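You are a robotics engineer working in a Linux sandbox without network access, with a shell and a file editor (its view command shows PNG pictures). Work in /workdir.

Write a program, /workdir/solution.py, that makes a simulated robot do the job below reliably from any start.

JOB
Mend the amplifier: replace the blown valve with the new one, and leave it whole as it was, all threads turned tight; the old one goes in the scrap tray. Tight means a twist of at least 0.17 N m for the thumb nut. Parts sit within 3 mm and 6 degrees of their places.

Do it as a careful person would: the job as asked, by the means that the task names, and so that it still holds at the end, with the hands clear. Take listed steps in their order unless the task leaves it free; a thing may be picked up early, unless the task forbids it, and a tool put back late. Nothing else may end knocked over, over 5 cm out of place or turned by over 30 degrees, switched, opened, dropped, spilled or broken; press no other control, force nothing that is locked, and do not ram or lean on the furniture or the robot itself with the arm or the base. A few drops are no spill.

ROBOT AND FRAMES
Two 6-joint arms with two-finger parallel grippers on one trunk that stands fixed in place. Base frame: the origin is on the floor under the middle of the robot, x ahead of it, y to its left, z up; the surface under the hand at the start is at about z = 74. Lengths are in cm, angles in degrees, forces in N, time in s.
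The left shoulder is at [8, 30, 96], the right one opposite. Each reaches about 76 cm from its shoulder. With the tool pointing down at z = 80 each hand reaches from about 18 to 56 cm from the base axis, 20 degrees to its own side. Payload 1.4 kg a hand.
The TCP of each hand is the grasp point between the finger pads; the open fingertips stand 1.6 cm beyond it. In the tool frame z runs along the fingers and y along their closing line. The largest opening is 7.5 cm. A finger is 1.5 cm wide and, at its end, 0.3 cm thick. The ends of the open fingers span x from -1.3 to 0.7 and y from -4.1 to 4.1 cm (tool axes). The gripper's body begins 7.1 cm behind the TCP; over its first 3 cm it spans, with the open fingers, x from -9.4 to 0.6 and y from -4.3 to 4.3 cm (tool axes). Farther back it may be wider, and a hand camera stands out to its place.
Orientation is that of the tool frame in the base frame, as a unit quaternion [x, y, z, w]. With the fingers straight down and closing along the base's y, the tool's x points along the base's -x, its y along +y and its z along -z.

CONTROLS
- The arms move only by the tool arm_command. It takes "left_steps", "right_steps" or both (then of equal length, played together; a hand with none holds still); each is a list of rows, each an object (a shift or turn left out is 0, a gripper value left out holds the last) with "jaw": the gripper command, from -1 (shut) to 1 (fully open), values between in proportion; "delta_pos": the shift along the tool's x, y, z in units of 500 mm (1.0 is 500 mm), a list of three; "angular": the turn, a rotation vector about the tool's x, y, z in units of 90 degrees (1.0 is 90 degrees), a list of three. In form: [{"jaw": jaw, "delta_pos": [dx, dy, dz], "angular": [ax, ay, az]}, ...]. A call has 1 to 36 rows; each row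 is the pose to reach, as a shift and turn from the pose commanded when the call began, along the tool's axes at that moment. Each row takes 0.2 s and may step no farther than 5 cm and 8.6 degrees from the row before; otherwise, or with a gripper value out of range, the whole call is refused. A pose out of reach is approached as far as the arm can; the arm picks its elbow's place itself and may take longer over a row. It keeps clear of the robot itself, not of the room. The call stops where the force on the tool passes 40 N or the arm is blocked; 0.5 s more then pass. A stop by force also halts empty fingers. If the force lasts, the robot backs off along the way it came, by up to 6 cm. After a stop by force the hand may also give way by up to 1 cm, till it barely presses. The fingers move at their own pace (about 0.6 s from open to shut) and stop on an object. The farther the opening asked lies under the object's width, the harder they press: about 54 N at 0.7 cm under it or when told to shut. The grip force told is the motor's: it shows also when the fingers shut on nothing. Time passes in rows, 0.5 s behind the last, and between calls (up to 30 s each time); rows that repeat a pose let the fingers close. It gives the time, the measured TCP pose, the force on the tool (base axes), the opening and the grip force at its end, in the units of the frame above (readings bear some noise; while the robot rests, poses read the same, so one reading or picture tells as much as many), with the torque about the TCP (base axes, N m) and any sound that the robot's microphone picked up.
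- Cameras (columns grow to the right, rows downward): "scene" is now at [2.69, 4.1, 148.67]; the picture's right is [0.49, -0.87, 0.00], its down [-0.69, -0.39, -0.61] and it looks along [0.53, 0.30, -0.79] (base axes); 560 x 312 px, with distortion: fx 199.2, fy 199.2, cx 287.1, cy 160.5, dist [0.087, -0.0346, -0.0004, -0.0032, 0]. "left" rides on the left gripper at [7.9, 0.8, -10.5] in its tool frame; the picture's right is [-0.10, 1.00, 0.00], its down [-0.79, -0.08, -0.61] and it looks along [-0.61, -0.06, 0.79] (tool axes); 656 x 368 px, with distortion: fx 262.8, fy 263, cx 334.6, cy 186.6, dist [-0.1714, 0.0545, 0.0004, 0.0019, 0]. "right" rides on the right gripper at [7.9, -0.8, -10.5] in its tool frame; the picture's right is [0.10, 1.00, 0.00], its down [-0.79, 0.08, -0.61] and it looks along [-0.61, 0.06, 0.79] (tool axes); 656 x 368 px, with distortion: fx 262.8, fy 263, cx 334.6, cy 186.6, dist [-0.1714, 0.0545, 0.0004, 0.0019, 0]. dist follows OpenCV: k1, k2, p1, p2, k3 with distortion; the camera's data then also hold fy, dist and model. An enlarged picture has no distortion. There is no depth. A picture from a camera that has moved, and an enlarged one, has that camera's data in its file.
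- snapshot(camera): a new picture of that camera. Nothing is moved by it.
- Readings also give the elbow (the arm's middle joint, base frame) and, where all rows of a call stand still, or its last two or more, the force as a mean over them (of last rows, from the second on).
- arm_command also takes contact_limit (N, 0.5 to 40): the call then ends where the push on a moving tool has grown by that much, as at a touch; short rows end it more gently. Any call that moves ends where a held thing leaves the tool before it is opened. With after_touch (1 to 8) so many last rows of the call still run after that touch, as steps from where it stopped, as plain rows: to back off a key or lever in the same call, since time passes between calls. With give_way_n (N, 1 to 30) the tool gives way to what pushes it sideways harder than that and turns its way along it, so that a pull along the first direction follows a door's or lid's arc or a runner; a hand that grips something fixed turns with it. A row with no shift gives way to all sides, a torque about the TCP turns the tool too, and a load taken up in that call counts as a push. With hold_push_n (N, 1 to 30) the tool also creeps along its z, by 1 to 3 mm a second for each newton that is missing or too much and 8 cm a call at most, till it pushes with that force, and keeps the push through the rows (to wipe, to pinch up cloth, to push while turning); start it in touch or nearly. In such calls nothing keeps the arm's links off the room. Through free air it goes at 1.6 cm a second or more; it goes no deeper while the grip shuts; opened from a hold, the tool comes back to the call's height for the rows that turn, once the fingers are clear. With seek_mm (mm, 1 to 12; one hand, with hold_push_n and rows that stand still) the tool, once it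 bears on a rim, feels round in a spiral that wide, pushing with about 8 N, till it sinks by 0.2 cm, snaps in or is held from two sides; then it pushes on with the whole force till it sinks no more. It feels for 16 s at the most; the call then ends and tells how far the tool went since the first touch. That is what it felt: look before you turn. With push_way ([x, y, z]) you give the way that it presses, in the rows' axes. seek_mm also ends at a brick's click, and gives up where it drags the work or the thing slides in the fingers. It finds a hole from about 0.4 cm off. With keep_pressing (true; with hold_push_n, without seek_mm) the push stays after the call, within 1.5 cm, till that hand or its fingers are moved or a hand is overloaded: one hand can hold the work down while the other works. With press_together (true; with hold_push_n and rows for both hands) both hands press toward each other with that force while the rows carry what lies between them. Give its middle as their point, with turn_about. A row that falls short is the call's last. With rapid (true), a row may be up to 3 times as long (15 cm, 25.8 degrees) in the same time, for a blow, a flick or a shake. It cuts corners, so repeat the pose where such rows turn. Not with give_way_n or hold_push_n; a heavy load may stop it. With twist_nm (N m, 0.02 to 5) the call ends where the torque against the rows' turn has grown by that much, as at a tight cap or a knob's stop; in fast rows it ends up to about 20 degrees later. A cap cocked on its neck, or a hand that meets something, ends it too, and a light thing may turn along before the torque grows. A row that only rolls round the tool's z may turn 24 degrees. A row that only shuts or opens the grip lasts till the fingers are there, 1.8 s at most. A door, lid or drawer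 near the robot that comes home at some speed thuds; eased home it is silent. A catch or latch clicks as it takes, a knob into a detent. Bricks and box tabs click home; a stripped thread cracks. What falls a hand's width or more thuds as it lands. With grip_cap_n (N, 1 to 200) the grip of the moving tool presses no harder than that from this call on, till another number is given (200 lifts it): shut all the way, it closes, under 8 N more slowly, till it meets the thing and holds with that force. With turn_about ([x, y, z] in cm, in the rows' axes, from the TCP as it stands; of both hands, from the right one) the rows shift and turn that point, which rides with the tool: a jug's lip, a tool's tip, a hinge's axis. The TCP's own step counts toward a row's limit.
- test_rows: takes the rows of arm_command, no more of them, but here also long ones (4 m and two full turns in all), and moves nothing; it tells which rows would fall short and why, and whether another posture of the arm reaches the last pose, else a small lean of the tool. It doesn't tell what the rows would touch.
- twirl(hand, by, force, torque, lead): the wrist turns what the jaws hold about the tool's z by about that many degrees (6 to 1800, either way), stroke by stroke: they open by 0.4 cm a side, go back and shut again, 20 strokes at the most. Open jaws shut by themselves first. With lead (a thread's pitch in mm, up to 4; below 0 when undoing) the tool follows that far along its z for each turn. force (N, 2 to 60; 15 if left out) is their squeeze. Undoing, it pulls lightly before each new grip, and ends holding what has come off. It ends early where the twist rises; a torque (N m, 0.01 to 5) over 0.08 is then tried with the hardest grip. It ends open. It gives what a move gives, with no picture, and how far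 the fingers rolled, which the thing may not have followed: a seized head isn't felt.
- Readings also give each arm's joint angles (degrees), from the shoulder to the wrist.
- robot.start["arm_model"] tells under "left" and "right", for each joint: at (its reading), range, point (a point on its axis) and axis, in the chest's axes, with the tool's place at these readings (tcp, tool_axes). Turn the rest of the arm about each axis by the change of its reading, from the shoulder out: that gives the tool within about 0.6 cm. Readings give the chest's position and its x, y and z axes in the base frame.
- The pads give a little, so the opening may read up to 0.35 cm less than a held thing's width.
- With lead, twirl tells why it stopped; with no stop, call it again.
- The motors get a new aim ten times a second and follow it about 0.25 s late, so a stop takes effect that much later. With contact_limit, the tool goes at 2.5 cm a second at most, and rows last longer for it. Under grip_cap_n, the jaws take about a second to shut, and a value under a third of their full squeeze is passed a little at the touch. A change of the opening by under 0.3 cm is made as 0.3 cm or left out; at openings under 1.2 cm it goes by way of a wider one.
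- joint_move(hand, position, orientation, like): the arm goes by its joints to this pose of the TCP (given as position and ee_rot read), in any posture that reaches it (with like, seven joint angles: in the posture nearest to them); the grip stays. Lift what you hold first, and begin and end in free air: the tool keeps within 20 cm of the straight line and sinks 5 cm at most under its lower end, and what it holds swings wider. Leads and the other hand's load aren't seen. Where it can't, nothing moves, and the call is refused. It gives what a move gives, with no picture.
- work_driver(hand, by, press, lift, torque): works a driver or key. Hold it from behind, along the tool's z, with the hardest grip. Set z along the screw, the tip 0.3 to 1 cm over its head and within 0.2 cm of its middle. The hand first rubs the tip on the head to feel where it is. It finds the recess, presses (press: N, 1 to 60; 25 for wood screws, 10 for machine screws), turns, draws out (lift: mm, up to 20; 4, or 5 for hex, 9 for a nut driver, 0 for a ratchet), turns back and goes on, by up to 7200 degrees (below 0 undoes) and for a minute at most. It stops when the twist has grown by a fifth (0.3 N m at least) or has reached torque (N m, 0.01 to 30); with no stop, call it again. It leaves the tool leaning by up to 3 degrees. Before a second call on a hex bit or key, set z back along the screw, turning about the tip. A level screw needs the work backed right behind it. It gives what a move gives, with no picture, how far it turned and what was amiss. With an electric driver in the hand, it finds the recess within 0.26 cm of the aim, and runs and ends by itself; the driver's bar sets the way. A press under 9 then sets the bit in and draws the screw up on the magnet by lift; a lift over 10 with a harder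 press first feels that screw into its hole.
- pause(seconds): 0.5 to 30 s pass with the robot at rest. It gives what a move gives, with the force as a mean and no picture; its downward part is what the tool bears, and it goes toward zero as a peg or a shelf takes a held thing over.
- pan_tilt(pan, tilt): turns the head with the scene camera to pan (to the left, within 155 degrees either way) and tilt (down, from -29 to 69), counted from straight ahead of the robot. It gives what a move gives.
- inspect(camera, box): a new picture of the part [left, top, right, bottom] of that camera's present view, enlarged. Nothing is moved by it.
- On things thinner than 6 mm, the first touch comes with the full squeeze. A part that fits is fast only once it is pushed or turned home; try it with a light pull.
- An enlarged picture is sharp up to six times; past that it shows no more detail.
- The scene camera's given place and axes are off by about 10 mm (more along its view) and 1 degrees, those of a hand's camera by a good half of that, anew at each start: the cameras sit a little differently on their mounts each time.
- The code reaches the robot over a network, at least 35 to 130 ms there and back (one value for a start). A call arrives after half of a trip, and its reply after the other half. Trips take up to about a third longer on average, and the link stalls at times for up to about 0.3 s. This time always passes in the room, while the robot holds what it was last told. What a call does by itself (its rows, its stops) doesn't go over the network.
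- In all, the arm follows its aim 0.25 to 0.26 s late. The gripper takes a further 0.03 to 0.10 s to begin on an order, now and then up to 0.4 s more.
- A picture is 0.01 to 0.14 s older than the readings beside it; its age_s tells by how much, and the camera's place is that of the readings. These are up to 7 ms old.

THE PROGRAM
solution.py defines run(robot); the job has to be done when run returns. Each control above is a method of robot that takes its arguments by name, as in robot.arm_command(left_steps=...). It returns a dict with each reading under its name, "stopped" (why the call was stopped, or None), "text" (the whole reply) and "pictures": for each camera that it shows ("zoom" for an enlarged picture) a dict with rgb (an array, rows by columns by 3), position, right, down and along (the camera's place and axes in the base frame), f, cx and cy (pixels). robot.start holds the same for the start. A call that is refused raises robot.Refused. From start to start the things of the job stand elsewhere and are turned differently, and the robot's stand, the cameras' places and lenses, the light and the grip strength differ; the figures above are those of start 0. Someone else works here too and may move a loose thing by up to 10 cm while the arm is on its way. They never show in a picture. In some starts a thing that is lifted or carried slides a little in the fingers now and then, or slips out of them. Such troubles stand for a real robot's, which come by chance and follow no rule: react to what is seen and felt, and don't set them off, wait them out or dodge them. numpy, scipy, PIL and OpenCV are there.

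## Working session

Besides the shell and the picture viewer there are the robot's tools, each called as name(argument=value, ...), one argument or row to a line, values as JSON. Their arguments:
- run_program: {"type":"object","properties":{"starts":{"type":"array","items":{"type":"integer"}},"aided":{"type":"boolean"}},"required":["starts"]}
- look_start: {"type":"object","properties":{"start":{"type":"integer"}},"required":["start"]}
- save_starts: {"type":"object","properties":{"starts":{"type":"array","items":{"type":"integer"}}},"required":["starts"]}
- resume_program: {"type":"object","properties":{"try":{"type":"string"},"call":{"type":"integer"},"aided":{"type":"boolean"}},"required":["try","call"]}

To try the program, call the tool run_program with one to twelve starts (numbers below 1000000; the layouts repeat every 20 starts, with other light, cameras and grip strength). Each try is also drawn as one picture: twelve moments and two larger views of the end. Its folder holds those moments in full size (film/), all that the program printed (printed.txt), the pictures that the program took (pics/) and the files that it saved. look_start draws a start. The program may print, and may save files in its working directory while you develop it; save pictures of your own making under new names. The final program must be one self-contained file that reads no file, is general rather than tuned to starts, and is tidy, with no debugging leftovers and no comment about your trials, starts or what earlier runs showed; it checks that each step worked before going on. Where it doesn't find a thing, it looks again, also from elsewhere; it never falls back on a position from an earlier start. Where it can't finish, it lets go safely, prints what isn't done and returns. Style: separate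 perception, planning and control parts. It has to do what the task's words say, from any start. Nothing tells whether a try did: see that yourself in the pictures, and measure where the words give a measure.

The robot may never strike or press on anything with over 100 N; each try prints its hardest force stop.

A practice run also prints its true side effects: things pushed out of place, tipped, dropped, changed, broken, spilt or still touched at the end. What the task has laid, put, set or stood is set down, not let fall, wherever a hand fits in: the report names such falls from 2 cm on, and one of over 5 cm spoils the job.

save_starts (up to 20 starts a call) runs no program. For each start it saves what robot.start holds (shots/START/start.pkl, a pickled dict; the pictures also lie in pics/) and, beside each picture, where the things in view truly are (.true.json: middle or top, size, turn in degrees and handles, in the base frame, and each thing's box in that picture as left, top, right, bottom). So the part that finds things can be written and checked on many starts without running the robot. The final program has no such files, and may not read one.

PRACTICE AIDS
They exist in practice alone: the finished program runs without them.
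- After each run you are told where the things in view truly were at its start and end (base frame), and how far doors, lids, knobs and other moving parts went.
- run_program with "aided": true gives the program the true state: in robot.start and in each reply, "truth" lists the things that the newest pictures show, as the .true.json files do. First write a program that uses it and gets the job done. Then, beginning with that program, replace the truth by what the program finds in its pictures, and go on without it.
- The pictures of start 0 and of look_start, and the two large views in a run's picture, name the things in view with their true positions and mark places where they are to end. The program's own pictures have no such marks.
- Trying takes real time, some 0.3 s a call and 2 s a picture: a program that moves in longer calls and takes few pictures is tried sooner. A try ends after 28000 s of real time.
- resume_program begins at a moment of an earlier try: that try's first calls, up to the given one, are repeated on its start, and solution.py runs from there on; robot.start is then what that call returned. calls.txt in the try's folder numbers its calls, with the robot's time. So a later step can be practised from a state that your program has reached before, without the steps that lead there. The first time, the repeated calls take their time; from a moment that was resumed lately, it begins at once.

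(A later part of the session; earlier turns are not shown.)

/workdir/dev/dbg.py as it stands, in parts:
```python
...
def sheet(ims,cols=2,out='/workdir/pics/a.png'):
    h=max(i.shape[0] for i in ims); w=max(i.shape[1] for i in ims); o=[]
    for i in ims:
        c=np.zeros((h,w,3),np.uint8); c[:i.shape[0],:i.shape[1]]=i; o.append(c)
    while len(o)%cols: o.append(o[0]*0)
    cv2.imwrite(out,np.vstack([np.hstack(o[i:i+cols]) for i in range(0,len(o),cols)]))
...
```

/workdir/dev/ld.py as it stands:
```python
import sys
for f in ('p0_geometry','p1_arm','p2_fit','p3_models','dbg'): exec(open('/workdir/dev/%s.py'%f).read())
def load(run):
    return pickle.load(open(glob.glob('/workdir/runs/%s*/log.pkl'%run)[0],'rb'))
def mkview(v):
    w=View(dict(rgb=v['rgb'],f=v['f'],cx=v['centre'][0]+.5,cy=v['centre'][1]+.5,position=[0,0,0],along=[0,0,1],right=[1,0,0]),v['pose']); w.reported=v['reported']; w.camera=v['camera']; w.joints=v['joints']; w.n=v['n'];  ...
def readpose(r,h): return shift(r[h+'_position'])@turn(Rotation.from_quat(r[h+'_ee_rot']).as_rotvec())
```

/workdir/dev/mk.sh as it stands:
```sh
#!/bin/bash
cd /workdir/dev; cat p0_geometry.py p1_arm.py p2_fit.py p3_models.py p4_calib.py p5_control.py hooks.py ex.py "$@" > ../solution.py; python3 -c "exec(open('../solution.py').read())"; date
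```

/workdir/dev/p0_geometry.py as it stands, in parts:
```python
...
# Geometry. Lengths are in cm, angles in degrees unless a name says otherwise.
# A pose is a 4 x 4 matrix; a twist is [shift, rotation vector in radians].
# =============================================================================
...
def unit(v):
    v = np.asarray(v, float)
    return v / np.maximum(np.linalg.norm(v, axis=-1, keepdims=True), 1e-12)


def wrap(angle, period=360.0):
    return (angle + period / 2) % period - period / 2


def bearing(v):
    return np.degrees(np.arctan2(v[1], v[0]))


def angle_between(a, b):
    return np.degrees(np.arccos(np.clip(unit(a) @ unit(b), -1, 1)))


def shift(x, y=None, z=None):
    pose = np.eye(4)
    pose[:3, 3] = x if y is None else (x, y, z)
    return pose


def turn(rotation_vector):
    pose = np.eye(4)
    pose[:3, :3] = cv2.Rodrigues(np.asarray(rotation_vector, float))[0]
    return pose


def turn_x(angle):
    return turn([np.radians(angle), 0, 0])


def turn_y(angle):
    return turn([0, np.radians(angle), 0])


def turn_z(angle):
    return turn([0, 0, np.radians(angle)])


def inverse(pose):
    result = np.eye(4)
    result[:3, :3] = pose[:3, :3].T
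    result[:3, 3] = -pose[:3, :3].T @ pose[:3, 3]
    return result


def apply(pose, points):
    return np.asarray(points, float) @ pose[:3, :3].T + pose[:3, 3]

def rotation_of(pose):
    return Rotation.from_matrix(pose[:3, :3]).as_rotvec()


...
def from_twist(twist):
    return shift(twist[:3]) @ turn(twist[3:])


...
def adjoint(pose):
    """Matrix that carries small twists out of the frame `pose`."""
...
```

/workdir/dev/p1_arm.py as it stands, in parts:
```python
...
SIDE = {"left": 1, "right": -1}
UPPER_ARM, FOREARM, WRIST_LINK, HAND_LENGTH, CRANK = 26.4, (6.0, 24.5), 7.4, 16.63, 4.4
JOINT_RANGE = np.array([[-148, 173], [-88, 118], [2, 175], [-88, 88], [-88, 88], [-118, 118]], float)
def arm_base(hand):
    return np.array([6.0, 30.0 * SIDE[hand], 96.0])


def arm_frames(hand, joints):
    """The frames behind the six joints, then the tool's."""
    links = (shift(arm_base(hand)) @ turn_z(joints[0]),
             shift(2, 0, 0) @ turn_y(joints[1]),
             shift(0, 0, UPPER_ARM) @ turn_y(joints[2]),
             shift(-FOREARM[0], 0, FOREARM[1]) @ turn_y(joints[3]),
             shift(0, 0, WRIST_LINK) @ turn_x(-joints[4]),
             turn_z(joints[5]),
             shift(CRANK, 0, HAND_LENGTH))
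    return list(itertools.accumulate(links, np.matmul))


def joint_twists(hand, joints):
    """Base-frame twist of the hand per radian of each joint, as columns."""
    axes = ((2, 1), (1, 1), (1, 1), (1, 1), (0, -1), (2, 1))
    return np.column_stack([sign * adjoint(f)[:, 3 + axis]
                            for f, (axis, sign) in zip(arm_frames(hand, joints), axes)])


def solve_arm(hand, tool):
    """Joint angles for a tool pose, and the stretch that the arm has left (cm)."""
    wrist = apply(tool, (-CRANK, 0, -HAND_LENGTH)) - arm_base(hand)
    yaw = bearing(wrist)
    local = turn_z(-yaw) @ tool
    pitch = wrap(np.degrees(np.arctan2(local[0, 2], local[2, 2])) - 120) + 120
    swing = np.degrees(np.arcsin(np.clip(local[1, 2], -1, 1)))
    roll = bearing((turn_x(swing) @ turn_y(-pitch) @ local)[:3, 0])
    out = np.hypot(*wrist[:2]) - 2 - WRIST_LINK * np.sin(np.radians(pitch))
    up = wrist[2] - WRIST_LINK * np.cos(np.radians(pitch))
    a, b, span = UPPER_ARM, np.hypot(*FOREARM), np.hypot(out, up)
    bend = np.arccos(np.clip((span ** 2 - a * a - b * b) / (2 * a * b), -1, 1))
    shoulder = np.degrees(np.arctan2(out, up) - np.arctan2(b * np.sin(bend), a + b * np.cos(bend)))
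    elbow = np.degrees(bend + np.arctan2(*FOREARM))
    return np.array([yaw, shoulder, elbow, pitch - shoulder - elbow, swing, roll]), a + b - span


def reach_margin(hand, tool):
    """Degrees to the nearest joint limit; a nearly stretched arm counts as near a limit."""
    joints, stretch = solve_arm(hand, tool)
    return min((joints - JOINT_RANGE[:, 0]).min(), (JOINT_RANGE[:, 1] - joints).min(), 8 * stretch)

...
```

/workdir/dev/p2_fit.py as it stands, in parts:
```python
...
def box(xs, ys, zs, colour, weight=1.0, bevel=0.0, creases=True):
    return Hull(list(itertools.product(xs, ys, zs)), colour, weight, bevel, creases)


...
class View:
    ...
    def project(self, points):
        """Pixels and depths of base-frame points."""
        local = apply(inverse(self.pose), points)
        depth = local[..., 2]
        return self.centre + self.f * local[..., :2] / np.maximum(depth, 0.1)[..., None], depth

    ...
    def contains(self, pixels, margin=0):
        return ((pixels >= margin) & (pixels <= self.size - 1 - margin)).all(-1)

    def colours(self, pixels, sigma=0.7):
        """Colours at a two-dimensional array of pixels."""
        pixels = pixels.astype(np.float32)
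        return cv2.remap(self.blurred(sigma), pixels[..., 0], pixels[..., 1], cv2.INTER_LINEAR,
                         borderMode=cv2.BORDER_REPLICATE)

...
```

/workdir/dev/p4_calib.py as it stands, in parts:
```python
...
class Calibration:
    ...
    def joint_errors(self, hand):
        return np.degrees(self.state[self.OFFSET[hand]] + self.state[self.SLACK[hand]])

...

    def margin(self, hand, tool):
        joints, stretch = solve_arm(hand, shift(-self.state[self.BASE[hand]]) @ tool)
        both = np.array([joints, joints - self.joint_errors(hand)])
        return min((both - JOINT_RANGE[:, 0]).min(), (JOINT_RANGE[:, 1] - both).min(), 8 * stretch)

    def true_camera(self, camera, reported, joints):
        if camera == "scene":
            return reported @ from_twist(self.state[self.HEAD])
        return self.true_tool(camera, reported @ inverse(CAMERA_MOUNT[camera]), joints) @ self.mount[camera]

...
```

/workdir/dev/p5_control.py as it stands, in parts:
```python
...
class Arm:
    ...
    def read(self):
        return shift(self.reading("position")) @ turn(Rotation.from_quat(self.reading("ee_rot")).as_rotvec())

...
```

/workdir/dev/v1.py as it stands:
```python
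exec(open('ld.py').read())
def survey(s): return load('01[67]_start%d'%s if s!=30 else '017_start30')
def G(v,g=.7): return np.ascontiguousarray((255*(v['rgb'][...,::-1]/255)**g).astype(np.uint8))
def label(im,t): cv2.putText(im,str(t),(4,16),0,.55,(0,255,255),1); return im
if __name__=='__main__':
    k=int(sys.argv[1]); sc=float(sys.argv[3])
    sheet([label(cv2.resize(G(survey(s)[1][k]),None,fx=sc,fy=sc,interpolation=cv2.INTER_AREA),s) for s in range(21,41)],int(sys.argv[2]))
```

View /workdir/pics/a.png

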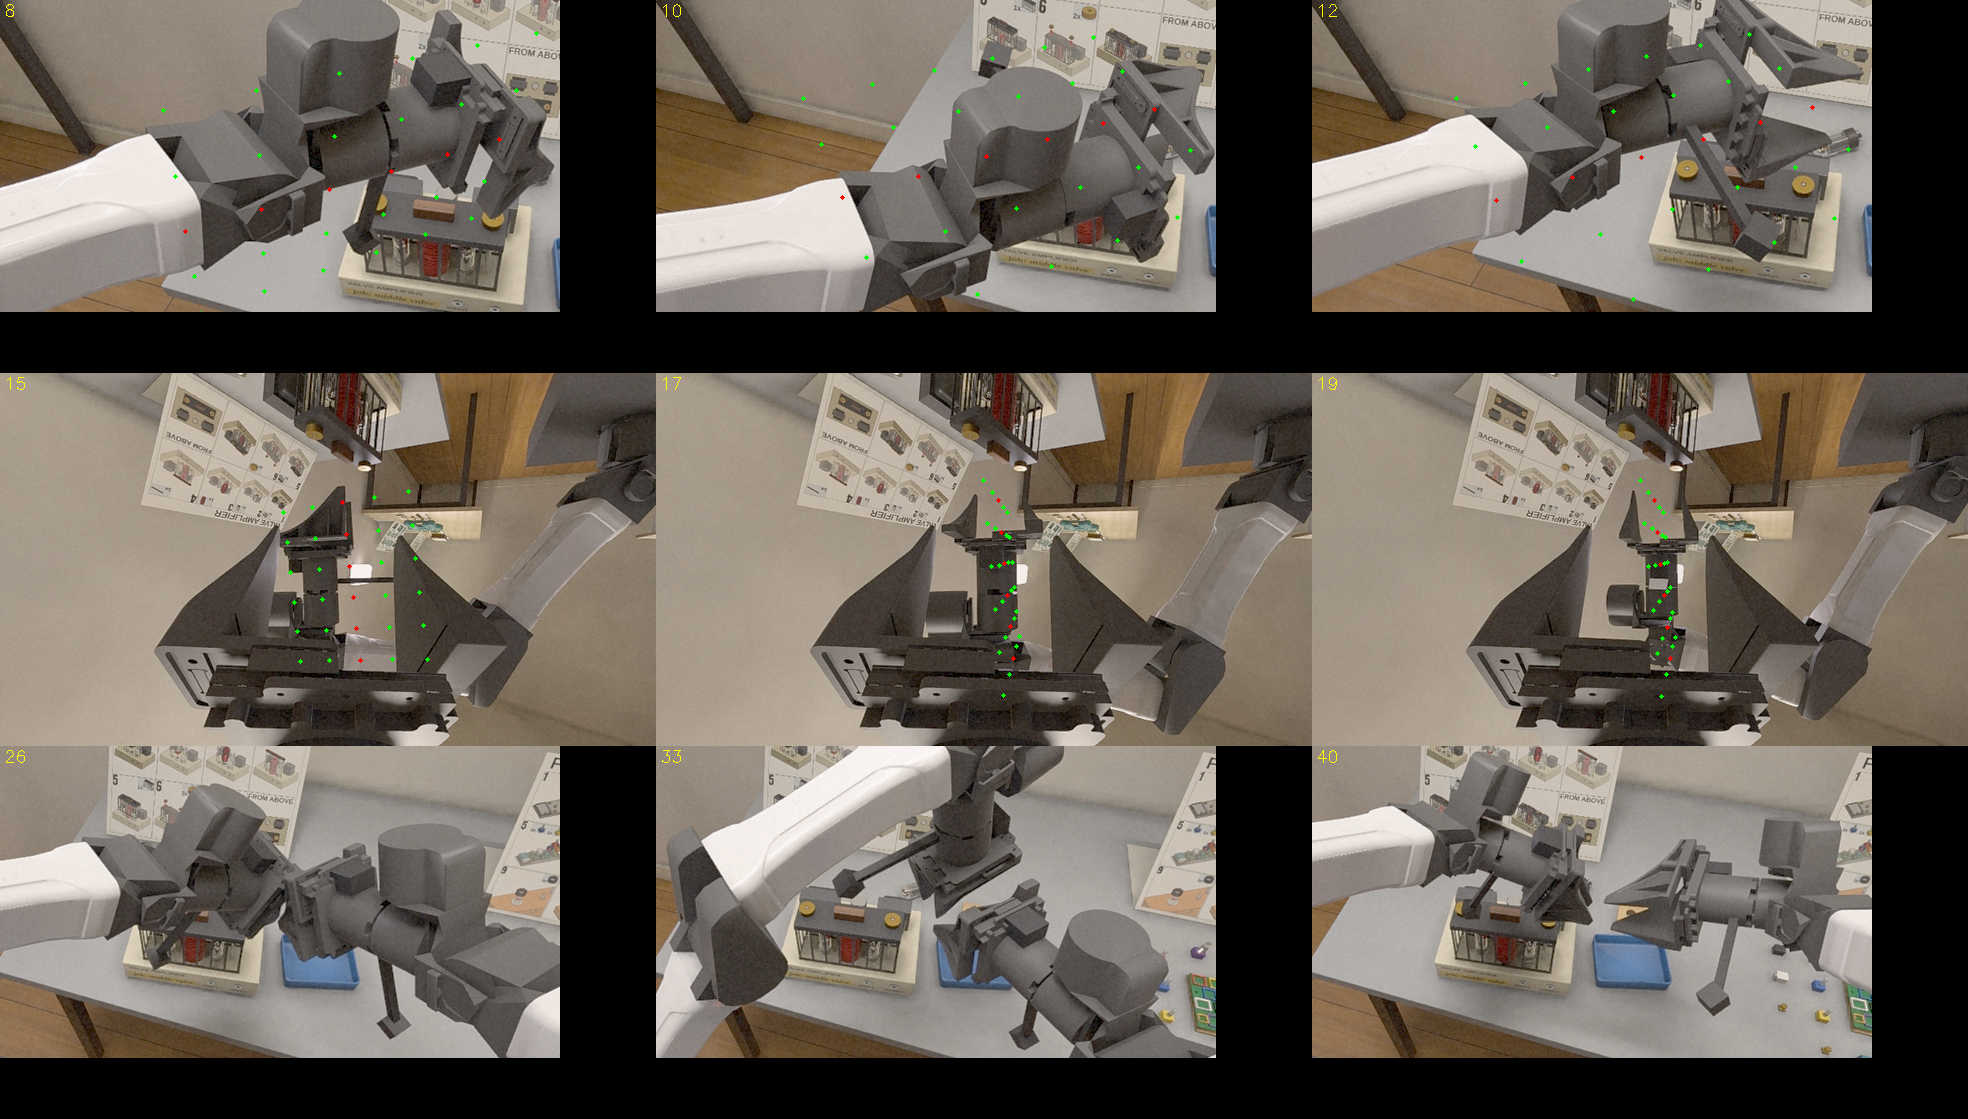

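```bash
cd /workdir/dev; cat > f1.py <<'EOF'
exec(open('ld.py').read())
import base64,zlib
def J(r,h):
    q=np.array(r[h+'_joint angles']); s=SIDE[h]; return np.array([-s*q[0],q[1],q[3],q[4],s*(q[5]-90),-s*q[6]])
def series(run,h,aim):
    L,V=load(run); out=[]; prev=None
    for n,(name,k,r) in enumerate(L):
        if name!='arm_command' or h+'_steps' not in k: continue
        P=[aim@from_twist(np.r_[np.array(x['delta_pos'])*50,np.array(x['angular'])*np.pi/2]) for x in k[h+'_steps']]
        Q=np.array([solve_arm(h,p)[0] for p in [aim]+P]); aim=P[-1]; q=J(r,h); qr=solve_arm(h,readpose(r,h))[0]
        if r['stopped'] or 'out of reach' in r['text']: aim=readpose(r,h); prev=None; continue
        if prev is not None: out.append((n+1,Q[-1]-q,q-prev,Q[-1]-Q[max(0,len(Q)-4)],r[h+'_contact_force'],r[h+'_width'],qr-q))
        prev=q
    return out
if __name__=='__main__':
    d=pickle.loads(zlib.decompress(base64.b64decode(open('../runs/012_start0/state_k.txt').read())))
    S=series('014_start0','left',d['aims']['left'])
    for s in S[:14]+S[44:100]: print(s[0],'lag',s[1],'moved',s[2],'F',s[4])
    print(np.std([s[6] for s in S],0),np.mean([s[6] for s in S],0))
EOF
python3 f1.py
```

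```text
3 lag [ 0.12  0.07  0.37 -0.61  0.12 -0.03] moved [ 0.1  0.5  0.8 -1.3 -0.1  0. ] F [-0.5, 1.2, 1.0]
4 lag [ 0.13 -0.08  0.72 -0.81  0.1  -0.02] moved [ 0.   1.   1.3 -2.3  0.   0. ] F [0.8, 0.4, -0.1]
5 lag [-0.06 -0.09  0.7  -0.77  0.09 -0.01] moved [ 0.2  0.8  1.3 -2.1  0.   0. ] F [-5.7, 1.1, 0.5]
6 lag [ 0.12 -0.51 -0.11 -0.31  0.11 -0.03] moved [-0.3 -1.1 -2.3  4.2  0.  -0.1] F [4.2, -1.8, -2.3]
7 lag [ 0.22  0.14  0.54 -0.71  0.   -0.03] moved [-0.1  0.2  1.  -2.1  0.1  0. ] F [4.4, -1.7, 1.8]
8 lag [ 0.03  0.23  0.32 -0.57 -0.01 -0.02] moved [ 0.2  0.7  1.5 -2.2  0.   0. ] F [0.6, -1.2, 0.3]
9 lag [ 0.11 -0.79  0.11 -0.32  0.02 -0.04] moved [-0.2 -0.5 -2.9  4.4  0.  -0.1] F [2.1, -0.3, -4.5]
10 lag [ 0.01 -0.04  0.47 -0.62  0.01 -0.14] moved [ 0.1  0.1  1.3 -2.2  0.   0.1] F [0.8, -0.2, 0.6]
11 lag [ 0.01  0.04  0.45 -0.78  0.   -0.13] moved [ 0.   0.7  1.3 -1.9  0.   0. ] F [0.1, 1.4, 0.8]
12 lag [-0.21 -0.47 -0.27 -0.04  0.13 -0.25] moved [ 0.1 -1.  -2.4  3.9 -0.1  0. ] F [-0.6, -0.9, -4.8]
13 lag [ 0.1  -0.03  0.59 -0.54  0.03 -0.05] moved [-0.3  0.4  0.8 -2.   0.1 -0.2] F [-1.6, 2.6, -0.7]
14 lag [ 0.1   0.26  0.48 -0.8   0.02 -0.05] moved [ 0.   0.5  1.4 -1.8  0.   0. ] F [0.6, 1.6, 1.7]
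15 lag [ 0.37 -0.49 -0.21 -0.17 -0.15  0.2 ] moved [ 0.3 -1.4 -1.5  3.6  0.   0.3] F [-1.2, -0.1, -3.5]
16 lag [ 0.27 -0.04  0.65 -0.68 -0.15  0.21] moved [ 0.1  0.4  0.8 -2.   0.   0. ] F [-0.6, -0.4, -0.2]
47 lag [ 0.21  0.04 -0.55  0.15 -0.41  0.12] moved [ 29.3  -8.3  -3.7   9.1 -11.7  34.2] F [1.5, -1.4, 0.1]
48 lag [ 0.31  0.64 -0.07 -0.14 -0.51  0.13] moved [ -0.1   4.7  27.7 -33.2   0.1   0. ] F [-4.1, -1.0, 1.5]
50 lag [ 0.26  0.37 -0.17 -0.11 -0.5   0.1 ] moved [-0.1  5.   4.1 -8.6  0.  -0.1] F [-0.5, -0.6, 1.9]
52 lag [ 0.1   0.77 -0.45  0.12 -0.54 -0.04] moved [ 0.3  0.   0.1 -0.2 -0.4  0.1] F [-4.3, -0.8, 2.0]
53 lag [ 0.06  0.63 -0.63  0.27 -0.32 -0.07] moved [ 0.   0.5 -0.1  0.  -0.3  0. ] F [-7.0, -1.6, -0.3]
54 lag [ 0.11  0.53 -0.63  0.28 -0.06 -0.16] moved [-0.2  0.1 -0.3  0.2  0.  -0.1] F [-3.2, 0.6, 0.6]
55 lag [ 0.21  0.43 -0.23 -0.02 -0.36  0.04] moved [-0.1  0.1 -0.4  0.3  0.3 -0.2] F [0.2, 0.8, 1.5]
56 lag [ 0.31 -0.41 -0.36  0.05 -0.36  0.14] moved [ -0.1  -9.  -32.1  42.    0.   -0.1] F [-3.6, -0.4, -4.7]
58 lag [ 0.26 -0.42  0.44 -0.2   0.11  0.05] moved [-28.6   7.2  -9.4   3.7  10.8 -33.8] F [-1.4, 2.0, -1.8]
60 lag [ 0.15 -0.62  0.37 -0.22  0.27 -0.05] moved [ 0.3  0.   0.3 -0.2  0.1  0.1] F [-4.7, 1.3, -3.2]
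61 lag [ 0.17 -0.78  0.35 -0.31  0.41 -0.05] moved [-0.1 -0.1  0.   0.1  0.  -0.1] F [0.3, -0.6, -0.8]
62 lag [ 0.22 -0.38  0.28 -0.35  0.15  0.16] moved [ -0.2  -0.4  12.8 -12.3   0.   -0.1] F [3.3, -1.8, 2.6]
65 lag [ 0.22 -0.49 -0.34  0.08  0.23  0.07] moved [ 0.   0.  -1.3  1.6  0.   0. ] F [-0.7, 0.7, -2.6]
66 lag [ 0.22 -0.35  0.2  -0.39  0.11  0.18] moved [ 0.   0.   2.  -2.2  0.1 -0.1] F [1.5, -0.6, 1.4]
67 lag [ 0.12 -0.18  0.08 -0.22  0.19  0.18] moved [ 0.1  0.1  2.5 -2.8 -0.1  0. ] F [1.9, -0.9, 1.7]
68 lag [ 0.23  0.47  0.24 -0.62 -0.32  0.18] moved [ -0.1   2.7  10.1 -13.2   0.5   0. ] F [1.3, -0.2, 3.7]
69 lag [ 0.13  0.89  0.76  0.54 -0.39  0.21] moved [ 0.1  0.2 -0.3  0.3  0.   0. ] F [-1.5, 0.7, 3.3]
70 lag [ 0.13  1.82  1.08  1.56 -0.24  0.14] moved [ 0.  -0.1  0.3 -0.2 -0.2  0.1] F [-1.1, 0.1, 5.6]
71 lag [ 0.13  2.64  2.2   2.36 -0.21  0.18] moved [ 0.   0.3 -0.3  0.3 -0.1  0. ] F [-0.6, 0.6, 10.3]
72 lag [ 0.13  0.14  0.25 -0.38 -0.17  0.09] moved [ 0.  -0.3 -0.1  0.   0.1  0. ] F [-1.6, 1.3, 0.5]
73 lag [ 0.13  0.14  0.25 -0.38 -0.27  0.09] moved [0.  0.  0.  0.  0.1 0. ] F [-1.2, 0.2, 0.7]
74 lag [ 0.23 -0.85  0.06  0.4  -0.18  0.09] moved [ -0.1  -2.5 -13.5  16.4  -0.1   0. ] F [-0.2, 1.8, -2.5]
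75 lag [ 0.08 -0.61  0.36 -0.02 -0.4   0.39] moved [ -3.6  -8.8  12.    5.2 -21.6  83.7] F [0.8, -0.3, 0.2]
76 lag [ 0.08 -0.33  1.16 -0.71 -0.55  0.31] moved [  0.   12.5  19.3 -32.2   0.1   0.1] F [0.0, 0.2, 2.5]
78 lag [ 0.38  0.73  0.22 -1.74 -0.34  0.69] moved [-0.7  5.2  2.8 -7.   0.  -0.5] F [-1.2, -0.3, 4.1]
80 lag [ 0.63  0.94  0.32 -2.75  0.09  0.87] moved [ 0.2  0.5  0.1 -0.5 -0.7  0.4] F [-5.4, 0.5, 6.6]
81 lag [ 0.8   1.24  0.1  -3.34  0.41  1.18] moved [ 0.   0.   0.2 -0.4  0.2 -0.1] F [-6.6, -0.3, 6.7]
82 lag [ 1.03  1.55 -0.22 -3.79  0.73  1.45] moved [ 0.   0.   0.1 -0.2  0.   0. ] F [-5.7, -0.7, 9.5]
83 lag [ 0.73  1.25  0.08 -2.39  0.73  0.75] moved [ 0.3  0.3 -0.3 -1.4  0.   0.7] F [-3.4, -0.1, 5.9]
84 lag [ 0.23 -0.34 -0.38  0.22  0.03  0.05] moved [  0.5 -17.3 -21.8  40.3   0.7   0.7] F [-4.0, 1.4, -3.3]
86 lag [ 0.27  0.44 -0.7   0.48 -0.4   0.45] moved [  4.6  12.  -19.    6.6  -1.2   3.9] F [-7.2, 2.5, -3.5]
88 lag [ 0.44  0.29 -0.47  0.4  -0.55  0.37] moved [ 0.1  0.5 -0.7  0.4 -0.4  0.4] F [-9.4, 1.8, -4.1]
89 lag [ 0.32  0.08  0.06  0.12 -0.19  0.3 ] moved [ 0.3  0.1 -0.5  0.2 -0.6  0. ] F [5.7, -2.8, 1.3]
90 lag [ 0.18 -0.18  0.13 -0.05  0.01 -0.06] moved [-0.3  0.2  3.1 -3.   0.4  0. ] F [0.0, -0.7, 0.7]
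93 lag [ 0.16 -0.04 -0.4   0.33 -0.1  -0.06] moved [-0.3 -0.1 -1.6  1.6  0.  -0.2] F [-4.8, 3.0, -4.1]
94 lag [ 0.17 -0.08  0.3  -0.21  0.03  0.04] moved [ 0.   0.2  1.8 -2.1 -0.1 -0.1] F [-0.4, 0.4, 0.5]
95 lag [ 0.28  0.71  1.02 -1.   -0.04  0.15] moved [-0.1 -0.5  1.6 -1.8  0.1 -0.1] F [-1.3, 0.5, 4.7]
96 lag [ 0.1   0.13 -0.34  0.4   0.01 -0.13] moved [ 0.   0.3 -3.7  3.9  0.   0.1] F [-3.5, 0.6, -1.1]
97 lag [ 0.11 -0.12  0.46 -0.24  0.03 -0.03] moved [ 0.   0.4  1.7 -2.   0.  -0.1] F [0.5, 0.6, 0.7]
98 lag [ 0.11  0.57  1.28 -1.24  0.05 -0.02] moved [ 0.  -0.4  1.5 -1.6  0.   0. ] F [3.1, -0.9, 7.0]
99 lag [ 0.37 -0.18  0.    0.22 -0.02  0.34] moved [ 0.3 -0.2 -2.8  3.7  0.   0.2] F [2.3, -1.0, 1.3]
100 lag [ 0.28 -0.11  0.39 -0.23 -0.    0.25] moved [ 0.1  0.1  2.1 -2.2  0.   0.1] F [0.7, -0.9, -0.1]
101 lag [ 0.28  0.08 -0.    0.07  0.01  0.25] moved [ 0.   0.1  2.7 -2.9  0.   0. ] F [0.5, -0.4, -0.3]
102 lag [ 0.27 -0.35 -0.96  0.7  -0.    0.24] moved [ 0.2 -0.2 -3.6  4.6  0.   0.2] F [0.3, -1.4, -1.3]
103 lag [ 0.38 -0.28  0.12 -0.25  0.01  0.25] moved [-0.1  0.1  1.4 -1.7  0.   0. ] F [2.7, -0.6, 1.4]
104 lag [ 0.28  0.22  1.83 -2.15  0.02  0.25] moved [ 0.1 -0.2  0.6 -0.7  0.   0. ] F [5.3, -2.2, 7.6]
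105 lag [ 0.22  0.2  -0.4   0.34  0.07  0.08] moved [-0.2  0.2 -3.5  3.   0.  -0.1] F [-6.3, 2.2, -4.9]
106 lag [ 0.22  0.26 -0.11 -0.01  0.07  0.09] moved [ 0.   0.1  2.2 -2.3  0.   0. ] F [1.2, 0.4, 1.0]
107 lag [ 0.22  0.24  0.11 -0.32 -0.02  0.09] moved [ 0.   0.3  2.1 -2.3  0.1  0. ] F [0.1, -0.3, 0.8]
108 lag [ 0.13  0.11 -0.37  0.42  0.07  0.1 ] moved [ 0.2  0.  -4.8  4.7 -0.1  0.1] F [-4.7, 2.1, -2.3]
109 lag [ 0.24  0.16  0.33 -0.34 -0.02  0.2 ] moved [-0.1  0.1  1.8 -1.9  0.1 -0.1] F [-0.6, 0.0, 0.4]
110 lag [ 0.24  0.74  1.06 -1.25 -0.01  0.2 ] moved [ 0.  -0.3  1.6 -1.7  0.   0. ] F [2.4, -1.1, 5.7]
111 lag [ 0.01 -0.44 -0.58  0.4   0.04 -0.13] moved [-0.1 -0.2 -1.8  3.1  0.   0. ] F [-0.8, 1.6, -2.7]
112 lag [ 0.11 -0.26  0.2  -0.25  0.04 -0.03] moved [-0.1  0.   1.7 -2.   0.  -0.1] F [2.9, -1.0, 0.6]
113 lag [ 0.12 -0.07  0.21 -0.06  0.05 -0.03] moved [ 0.   0.1  2.3 -2.8  0.   0. ] F [1.5, -0.6, 0.8]
114 lag [ 0.01 -0.75 -0.32  0.33  0.07 -0.14] moved [ 0.  -0.1 -3.8  4.7  0.   0. ] F [0.4, -0.2, -1.1]
[0.04 0.06 0.08 0.08 0.06 0.06] [-0.    0.    0.    0.01  0.    0.  ]
```

```bash
cd /workdir/dev; mkdir -p old; cp p?_*.py old/
python3 - <<'EOF'
s=open('p0_geometry.py').read()
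a=s.index('def bearing(v)'); b=s.index('def rotation_of')
s=s[:a]+'''def bearing(v):
    v = np.asarray(v, float)
    return np.degrees(np.arctan2(v[..., 1], v[..., 0]))


def angle_between(a, b):
    return np.degrees(np.arccos(np.clip((unit(a) * unit(b)).sum(-1), -1, 1)))


def combinations(*values):
    """One flat array for each list of values; together they run through all combinations."""
    return [axis.ravel() for axis in np.meshgrid(*values, indexing="ij")]


def shift(x, y=None, z=None):
    offset = np.asarray(x, float) if y is None else np.stack(np.broadcast_arrays(x, y, z), -1)
    pose = np.zeros(offset.shape[:-1] + (4, 4)) + np.eye(4)
    pose[..., :3, 3] = offset
    return pose


def turn(rotation_vector):
    pose = np.eye(4)
    pose[:3, :3] = cv2.Rodrigues(np.asarray(rotation_vector, float))[0]
    return pose


def turn_in_plane(angle, first, second):
    pose = np.zeros(np.shape(angle) + (4, 4)) + np.eye(4)
    pose[..., first, first] = pose[..., second, second] = np.cos(np.radians(angle))
    pose[..., second, first] = np.sin(np.radians(angle))
    pose[..., first, second] = -pose[..., second, first]
    return pose


def turn_x(angle):
    return turn_in_plane(angle, 1, 2)


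def turn_y(angle):
    return turn_in_plane(angle, 2, 0)


def turn_z(angle):
    return turn_in_plane(angle, 0, 1)


def inverse(pose):
    result = np.zeros_like(pose) + np.eye(4)
    result[..., :3, :3] = np.swapaxes(pose[..., :3, :3], -1, -2)
    result[..., :3, 3:] = -result[..., :3, :3] @ pose[..., :3, 3:]
    return result


def apply(pose, points):
    points = np.asarray(points, float)
    origin = pose[..., :3, 3] if points.ndim == 1 else pose[..., None, :3, 3]
    return points @ np.swapaxes(pose[..., :3, :3], -1, -2) + origin


def raised(pose, height):
    return shift(0, 0, height) @ pose


'''+s[b:]
s=s.replace("# A pose is a 4 x 4 matrix; a twist is [shift, rotation vector in radians].","# A pose is a 4 x 4 matrix, or a stack of them; a twist is [shift, rotation vector in radians].")
open('p0_geometry.py','w').write(s)
s=open('p1_arm.py').read()
a=s.index('def arm_frames'); 
s=s[:a]+'''def arm_frames(hand, joints):
    """The frames behind the six joints, then the tool's."""
    yaw, shoulder, elbow, pitch, swing, roll = np.moveaxis(joints, -1, 0)
    links = (shift(arm_base(hand)) @ turn_z(yaw),
             shift(2, 0, 0) @ turn_y(shoulder),
             shift(0, 0, UPPER_ARM) @ turn_y(elbow),
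             shift(-FOREARM[0], 0, FOREARM[1]) @ turn_y(pitch),
             shift(0, 0, WRIST_LINK) @ turn_x(-swing),
             turn_z(roll),
             shift(CRANK, 0, HAND_LENGTH))
    return list(itertools.accumulate(links, np.matmul))


def joint_twists(hand, joints):
    """Base-frame twist of the hand per radian of each joint, as columns."""
    axes = ((2, 1), (1, 1), (1, 1), (1, 1), (0, -1), (2, 1))
    return np.column_stack([sign * adjoint(f)[:, 3 + axis]
                            for f, (axis, sign) in zip(arm_frames(hand, joints), axes)])


def solve_arm(hand, tool):
    """Joint angles for a tool pose, and the stretch that the arm has left (cm)."""
    wrist = apply(tool, (-CRANK, 0, -HAND_LENGTH)) - arm_base(hand)
    yaw = bearing(wrist)
    local = turn_z(-yaw) @ tool
    pitch = wrap(np.degrees(np.arctan2(local[..., 0, 2], local[..., 2, 2])) - 120) + 120
    swing = np.degrees(np.arcsin(np.clip(local[..., 1, 2], -1, 1)))
    roll = bearing((turn_x(swing) @ turn_y(-pitch) @ local)[..., :3, 0])
    out = np.hypot(wrist[..., 0], wrist[..., 1]) - 2 - WRIST_LINK * np.sin(np.radians(pitch))
    up = wrist[..., 2] - WRIST_LINK * np.cos(np.radians(pitch))
    a, b, span = UPPER_ARM, np.hypot(*FOREARM), np.hypot(out, up)
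    bend = np.arccos(np.clip((span ** 2 - a * a - b * b) / (2 * a * b), -1, 1))
    shoulder = np.degrees(np.arctan2(out, up) - np.arctan2(b * np.sin(bend), a + b * np.cos(bend)))
    elbow = np.degrees(bend + np.arctan2(*FOREARM))
    return np.stack([yaw, shoulder, elbow, pitch - shoulder - elbow, swing, roll], -1), a + b - span


def limit_margin(joints):
    return np.minimum(joints - JOINT_RANGE[:, 0], JOINT_RANGE[:, 1] - joints).min(-1)


def tool_pose(point, heading, tilt=0.0, lean=0.0):
    """The tool at `point`: fingers down, then tilted toward `heading` and leaned about it."""
    return shift(point) @ turn_z(heading) @ turn_x(lean) @ turn_y(180 - np.asarray(tilt))
'''
open('p1_arm.py','w').write(s)
s=open('p4_calib.py').read()
a=s.index('    def margin'); b=s.index('    def true_camera')
s=s[:a]+'''    def margin(self, hand, tool):
        """Degrees to the nearest joint limit; a nearly stretched arm counts as near a limit."""
        joints, stretch = solve_arm(hand, shift(-self.state[self.BASE[hand]]) @ tool)
        return np.min([limit_margin(joints), limit_margin(joints - self.joint_errors(hand)), 8 * stretch], axis=0)

'''+s[b:]
open('p4_calib.py','w').write(s)
EOF
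cat > st1.py <<'EOF'
exec(open('v1.py').read().split("if __name__")[0])
exec('def placed'+open('ex.py').read().split('def placed')[1].split('def hands')[0])
def tray_solids(L=6.5,W=5,H=3,t=.4):
    return [box((-L,L),(-W,W),(0,.4),'blue',0)]+[box((-L,L),sorted((s*W,s*(W-t))),(0,H),'blue') for s in(-1,1)]+[box(sorted((s*L,s*(L-t))),(-W,W),(0,H),'blue') for s in(-1,1)]
STAND=[box((-5.2,5.2),(-2.5,2.5),(0,1.8),'wood')]
def T(t,z=74): return shift(t['centre'][0],t['centre'][1],z)@turn_z(t['yaw'])
def things(s):
    L,V=survey(s); d={}
    for _,_,r in L:
        for t in r.get('truth',[]):
            if 'centre' in t: d[t['name']]=t
    return d
if __name__=='__main__':
  for s in range(21,41):
    d=things(s); print(s,[(n,d[n]['centre'][:2],d[n]['yaw']) if n in d else None for n in('valve stand','leaflet','new valve')])
  print(d['new valve'],d['leaflet'],[t for t in survey(40)[0][10][2]['truth'] if 'tray' in t['name']])
  ims=[]
  for s in (22,30,33,35,39,40):
    V=survey(s)[1]; xs,ys=np.meshgrid(np.arange(95,10,-.2),np.arange(60,-65,-.2),indexing='ij'); P=np.dstack([xs,ys,xs*0+74]); im=np.zeros(P.shape,np.float32)
    for v in V[2:7]:
        w=mkview(v); q=w.project(P)[0]; m=w.contains(q); im[m]=w.colours(q)[m]
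    ims.append(label(np.ascontiguousarray(im[...,::-1].astype(np.uint8)),s))
  sheet(ims,3)
EOF
python3 st1.py
```

```text
21 [('valve stand', [79.1, -6.0], -45.0), ('leaflet', [78.1, 28.1], -52.0), ('new valve', [80.1, -17.9], -71.0)]
22 [('valve stand', [56.7, -10.2], -90.0), None, ('new valve', [63.1, -8.2], -149.0)]
23 [('valve stand', [51.7, -15.2], -90.0), ('leaflet', [68.5, 15.6], -85.0), ('new valve', [64.3, -11.8], 54.0)]
24 [('valve stand', [32.9, -40.2], -135.0), ('leaflet', [67.1, -39.8], -142.0), ('new valve', [42.4, -36.1], -168.0)]
25 [('valve stand', [72.1, -6.0], -45.0), ('leaflet', [74.5, 28.3], -57.0), ('new valve', [70.9, 3.0], 70.0)]
26 [('valve stand', [56.9, -15.2], -90.0), None, ('new valve', [50.1, -14.4], 80.0)]
27 [('valve stand', [56.7, -25.2], -90.0), ('leaflet', [83.3, -2.6], -82.0), ('new valve', [61.8, -6.6], 150.0)]
28 [('valve stand', [61.7, -5.2], -90.0), ('leaflet', [82.8, 5.7], -96.0), ('new valve', [62.8, 9.4], -177.0)]
29 [('valve stand', [72.1, 1.1], -45.0), ('leaflet', [73.8, 31.5], -43.0), ('new valve', [69.3, 15.0], -141.0)]
30 [('valve stand', [36.4, -57.9], -135.0), ('leaflet', [67.5, -61.1], -123.0), ('new valve', [56.4, -40.9], -44.0)]
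31 [('valve stand', [72.1, 1.1], -45.0), ('leaflet', [77.7, 32.1], -50.0), ('new valve', [63.6, 16.9], 119.0)]
32 [('valve stand', [79.1, -6.0], -45.0), ('leaflet', [76.6, 29.9], -35.0), ('new valve', [64.6, -3.5], -141.0)]
33 [('valve stand', [56.7, -5.2], -90.0), None, ('new valve', [44.4, 5.4], -139.0)]
34 [('valve stand', [66.7, -15.2], -90.0), ('leaflet', [87.8, 14.7], -107.0), ('new valve', [65.2, 1.6], -99.0)]
35 [('valve stand', [41.7, -44.1], -120.0), None, ('new valve', [32.3, -45.1], 144.0)]
36 [('valve stand', [56.7, -5.2], -90.0), None, ('new valve', [56.3, 12.0], 111.0)]
37 [None, None, ('new valve', [40.3, 7.8], -102.0)]
38 [('valve stand', [61.7, -15.2], -90.0), None, ('new valve', [67.4, 2.4], 148.0)]
39 [('valve stand', [79.1, -13.1], -45.0), ('leaflet', [74.7, 27.0], -56.0), ('new valve', [72.8, -22.0], -169.0)]
40 [('valve stand', [61.7, -10.2], -90.0), ('leaflet', [83.2, 22.3], -86.0), ('new valve', [65.1, 4.6], -152.0)]
{'name': 'new valve', 'centre': [65.1, 4.6, 75.5], 'size': [3.2, 3.2, 8.0], 'yaw': -152.0, 'tilt': 92, 'foot_top_z': [73.5, 77.5]} {'name': 'leaflet', 'centre': [83.2, 22.3, 87.3], 'size': [42.0, 19.3, 26.5], 'yaw': -86.0, 'tilt': 0, 'foot_top_z': [74.0, 100.5]} [{'name': 'scrap tray', 'top': [50.8, -8.6, 74.4], 'size': [12.2, 9.2], 'yaw': -76.0}]
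```

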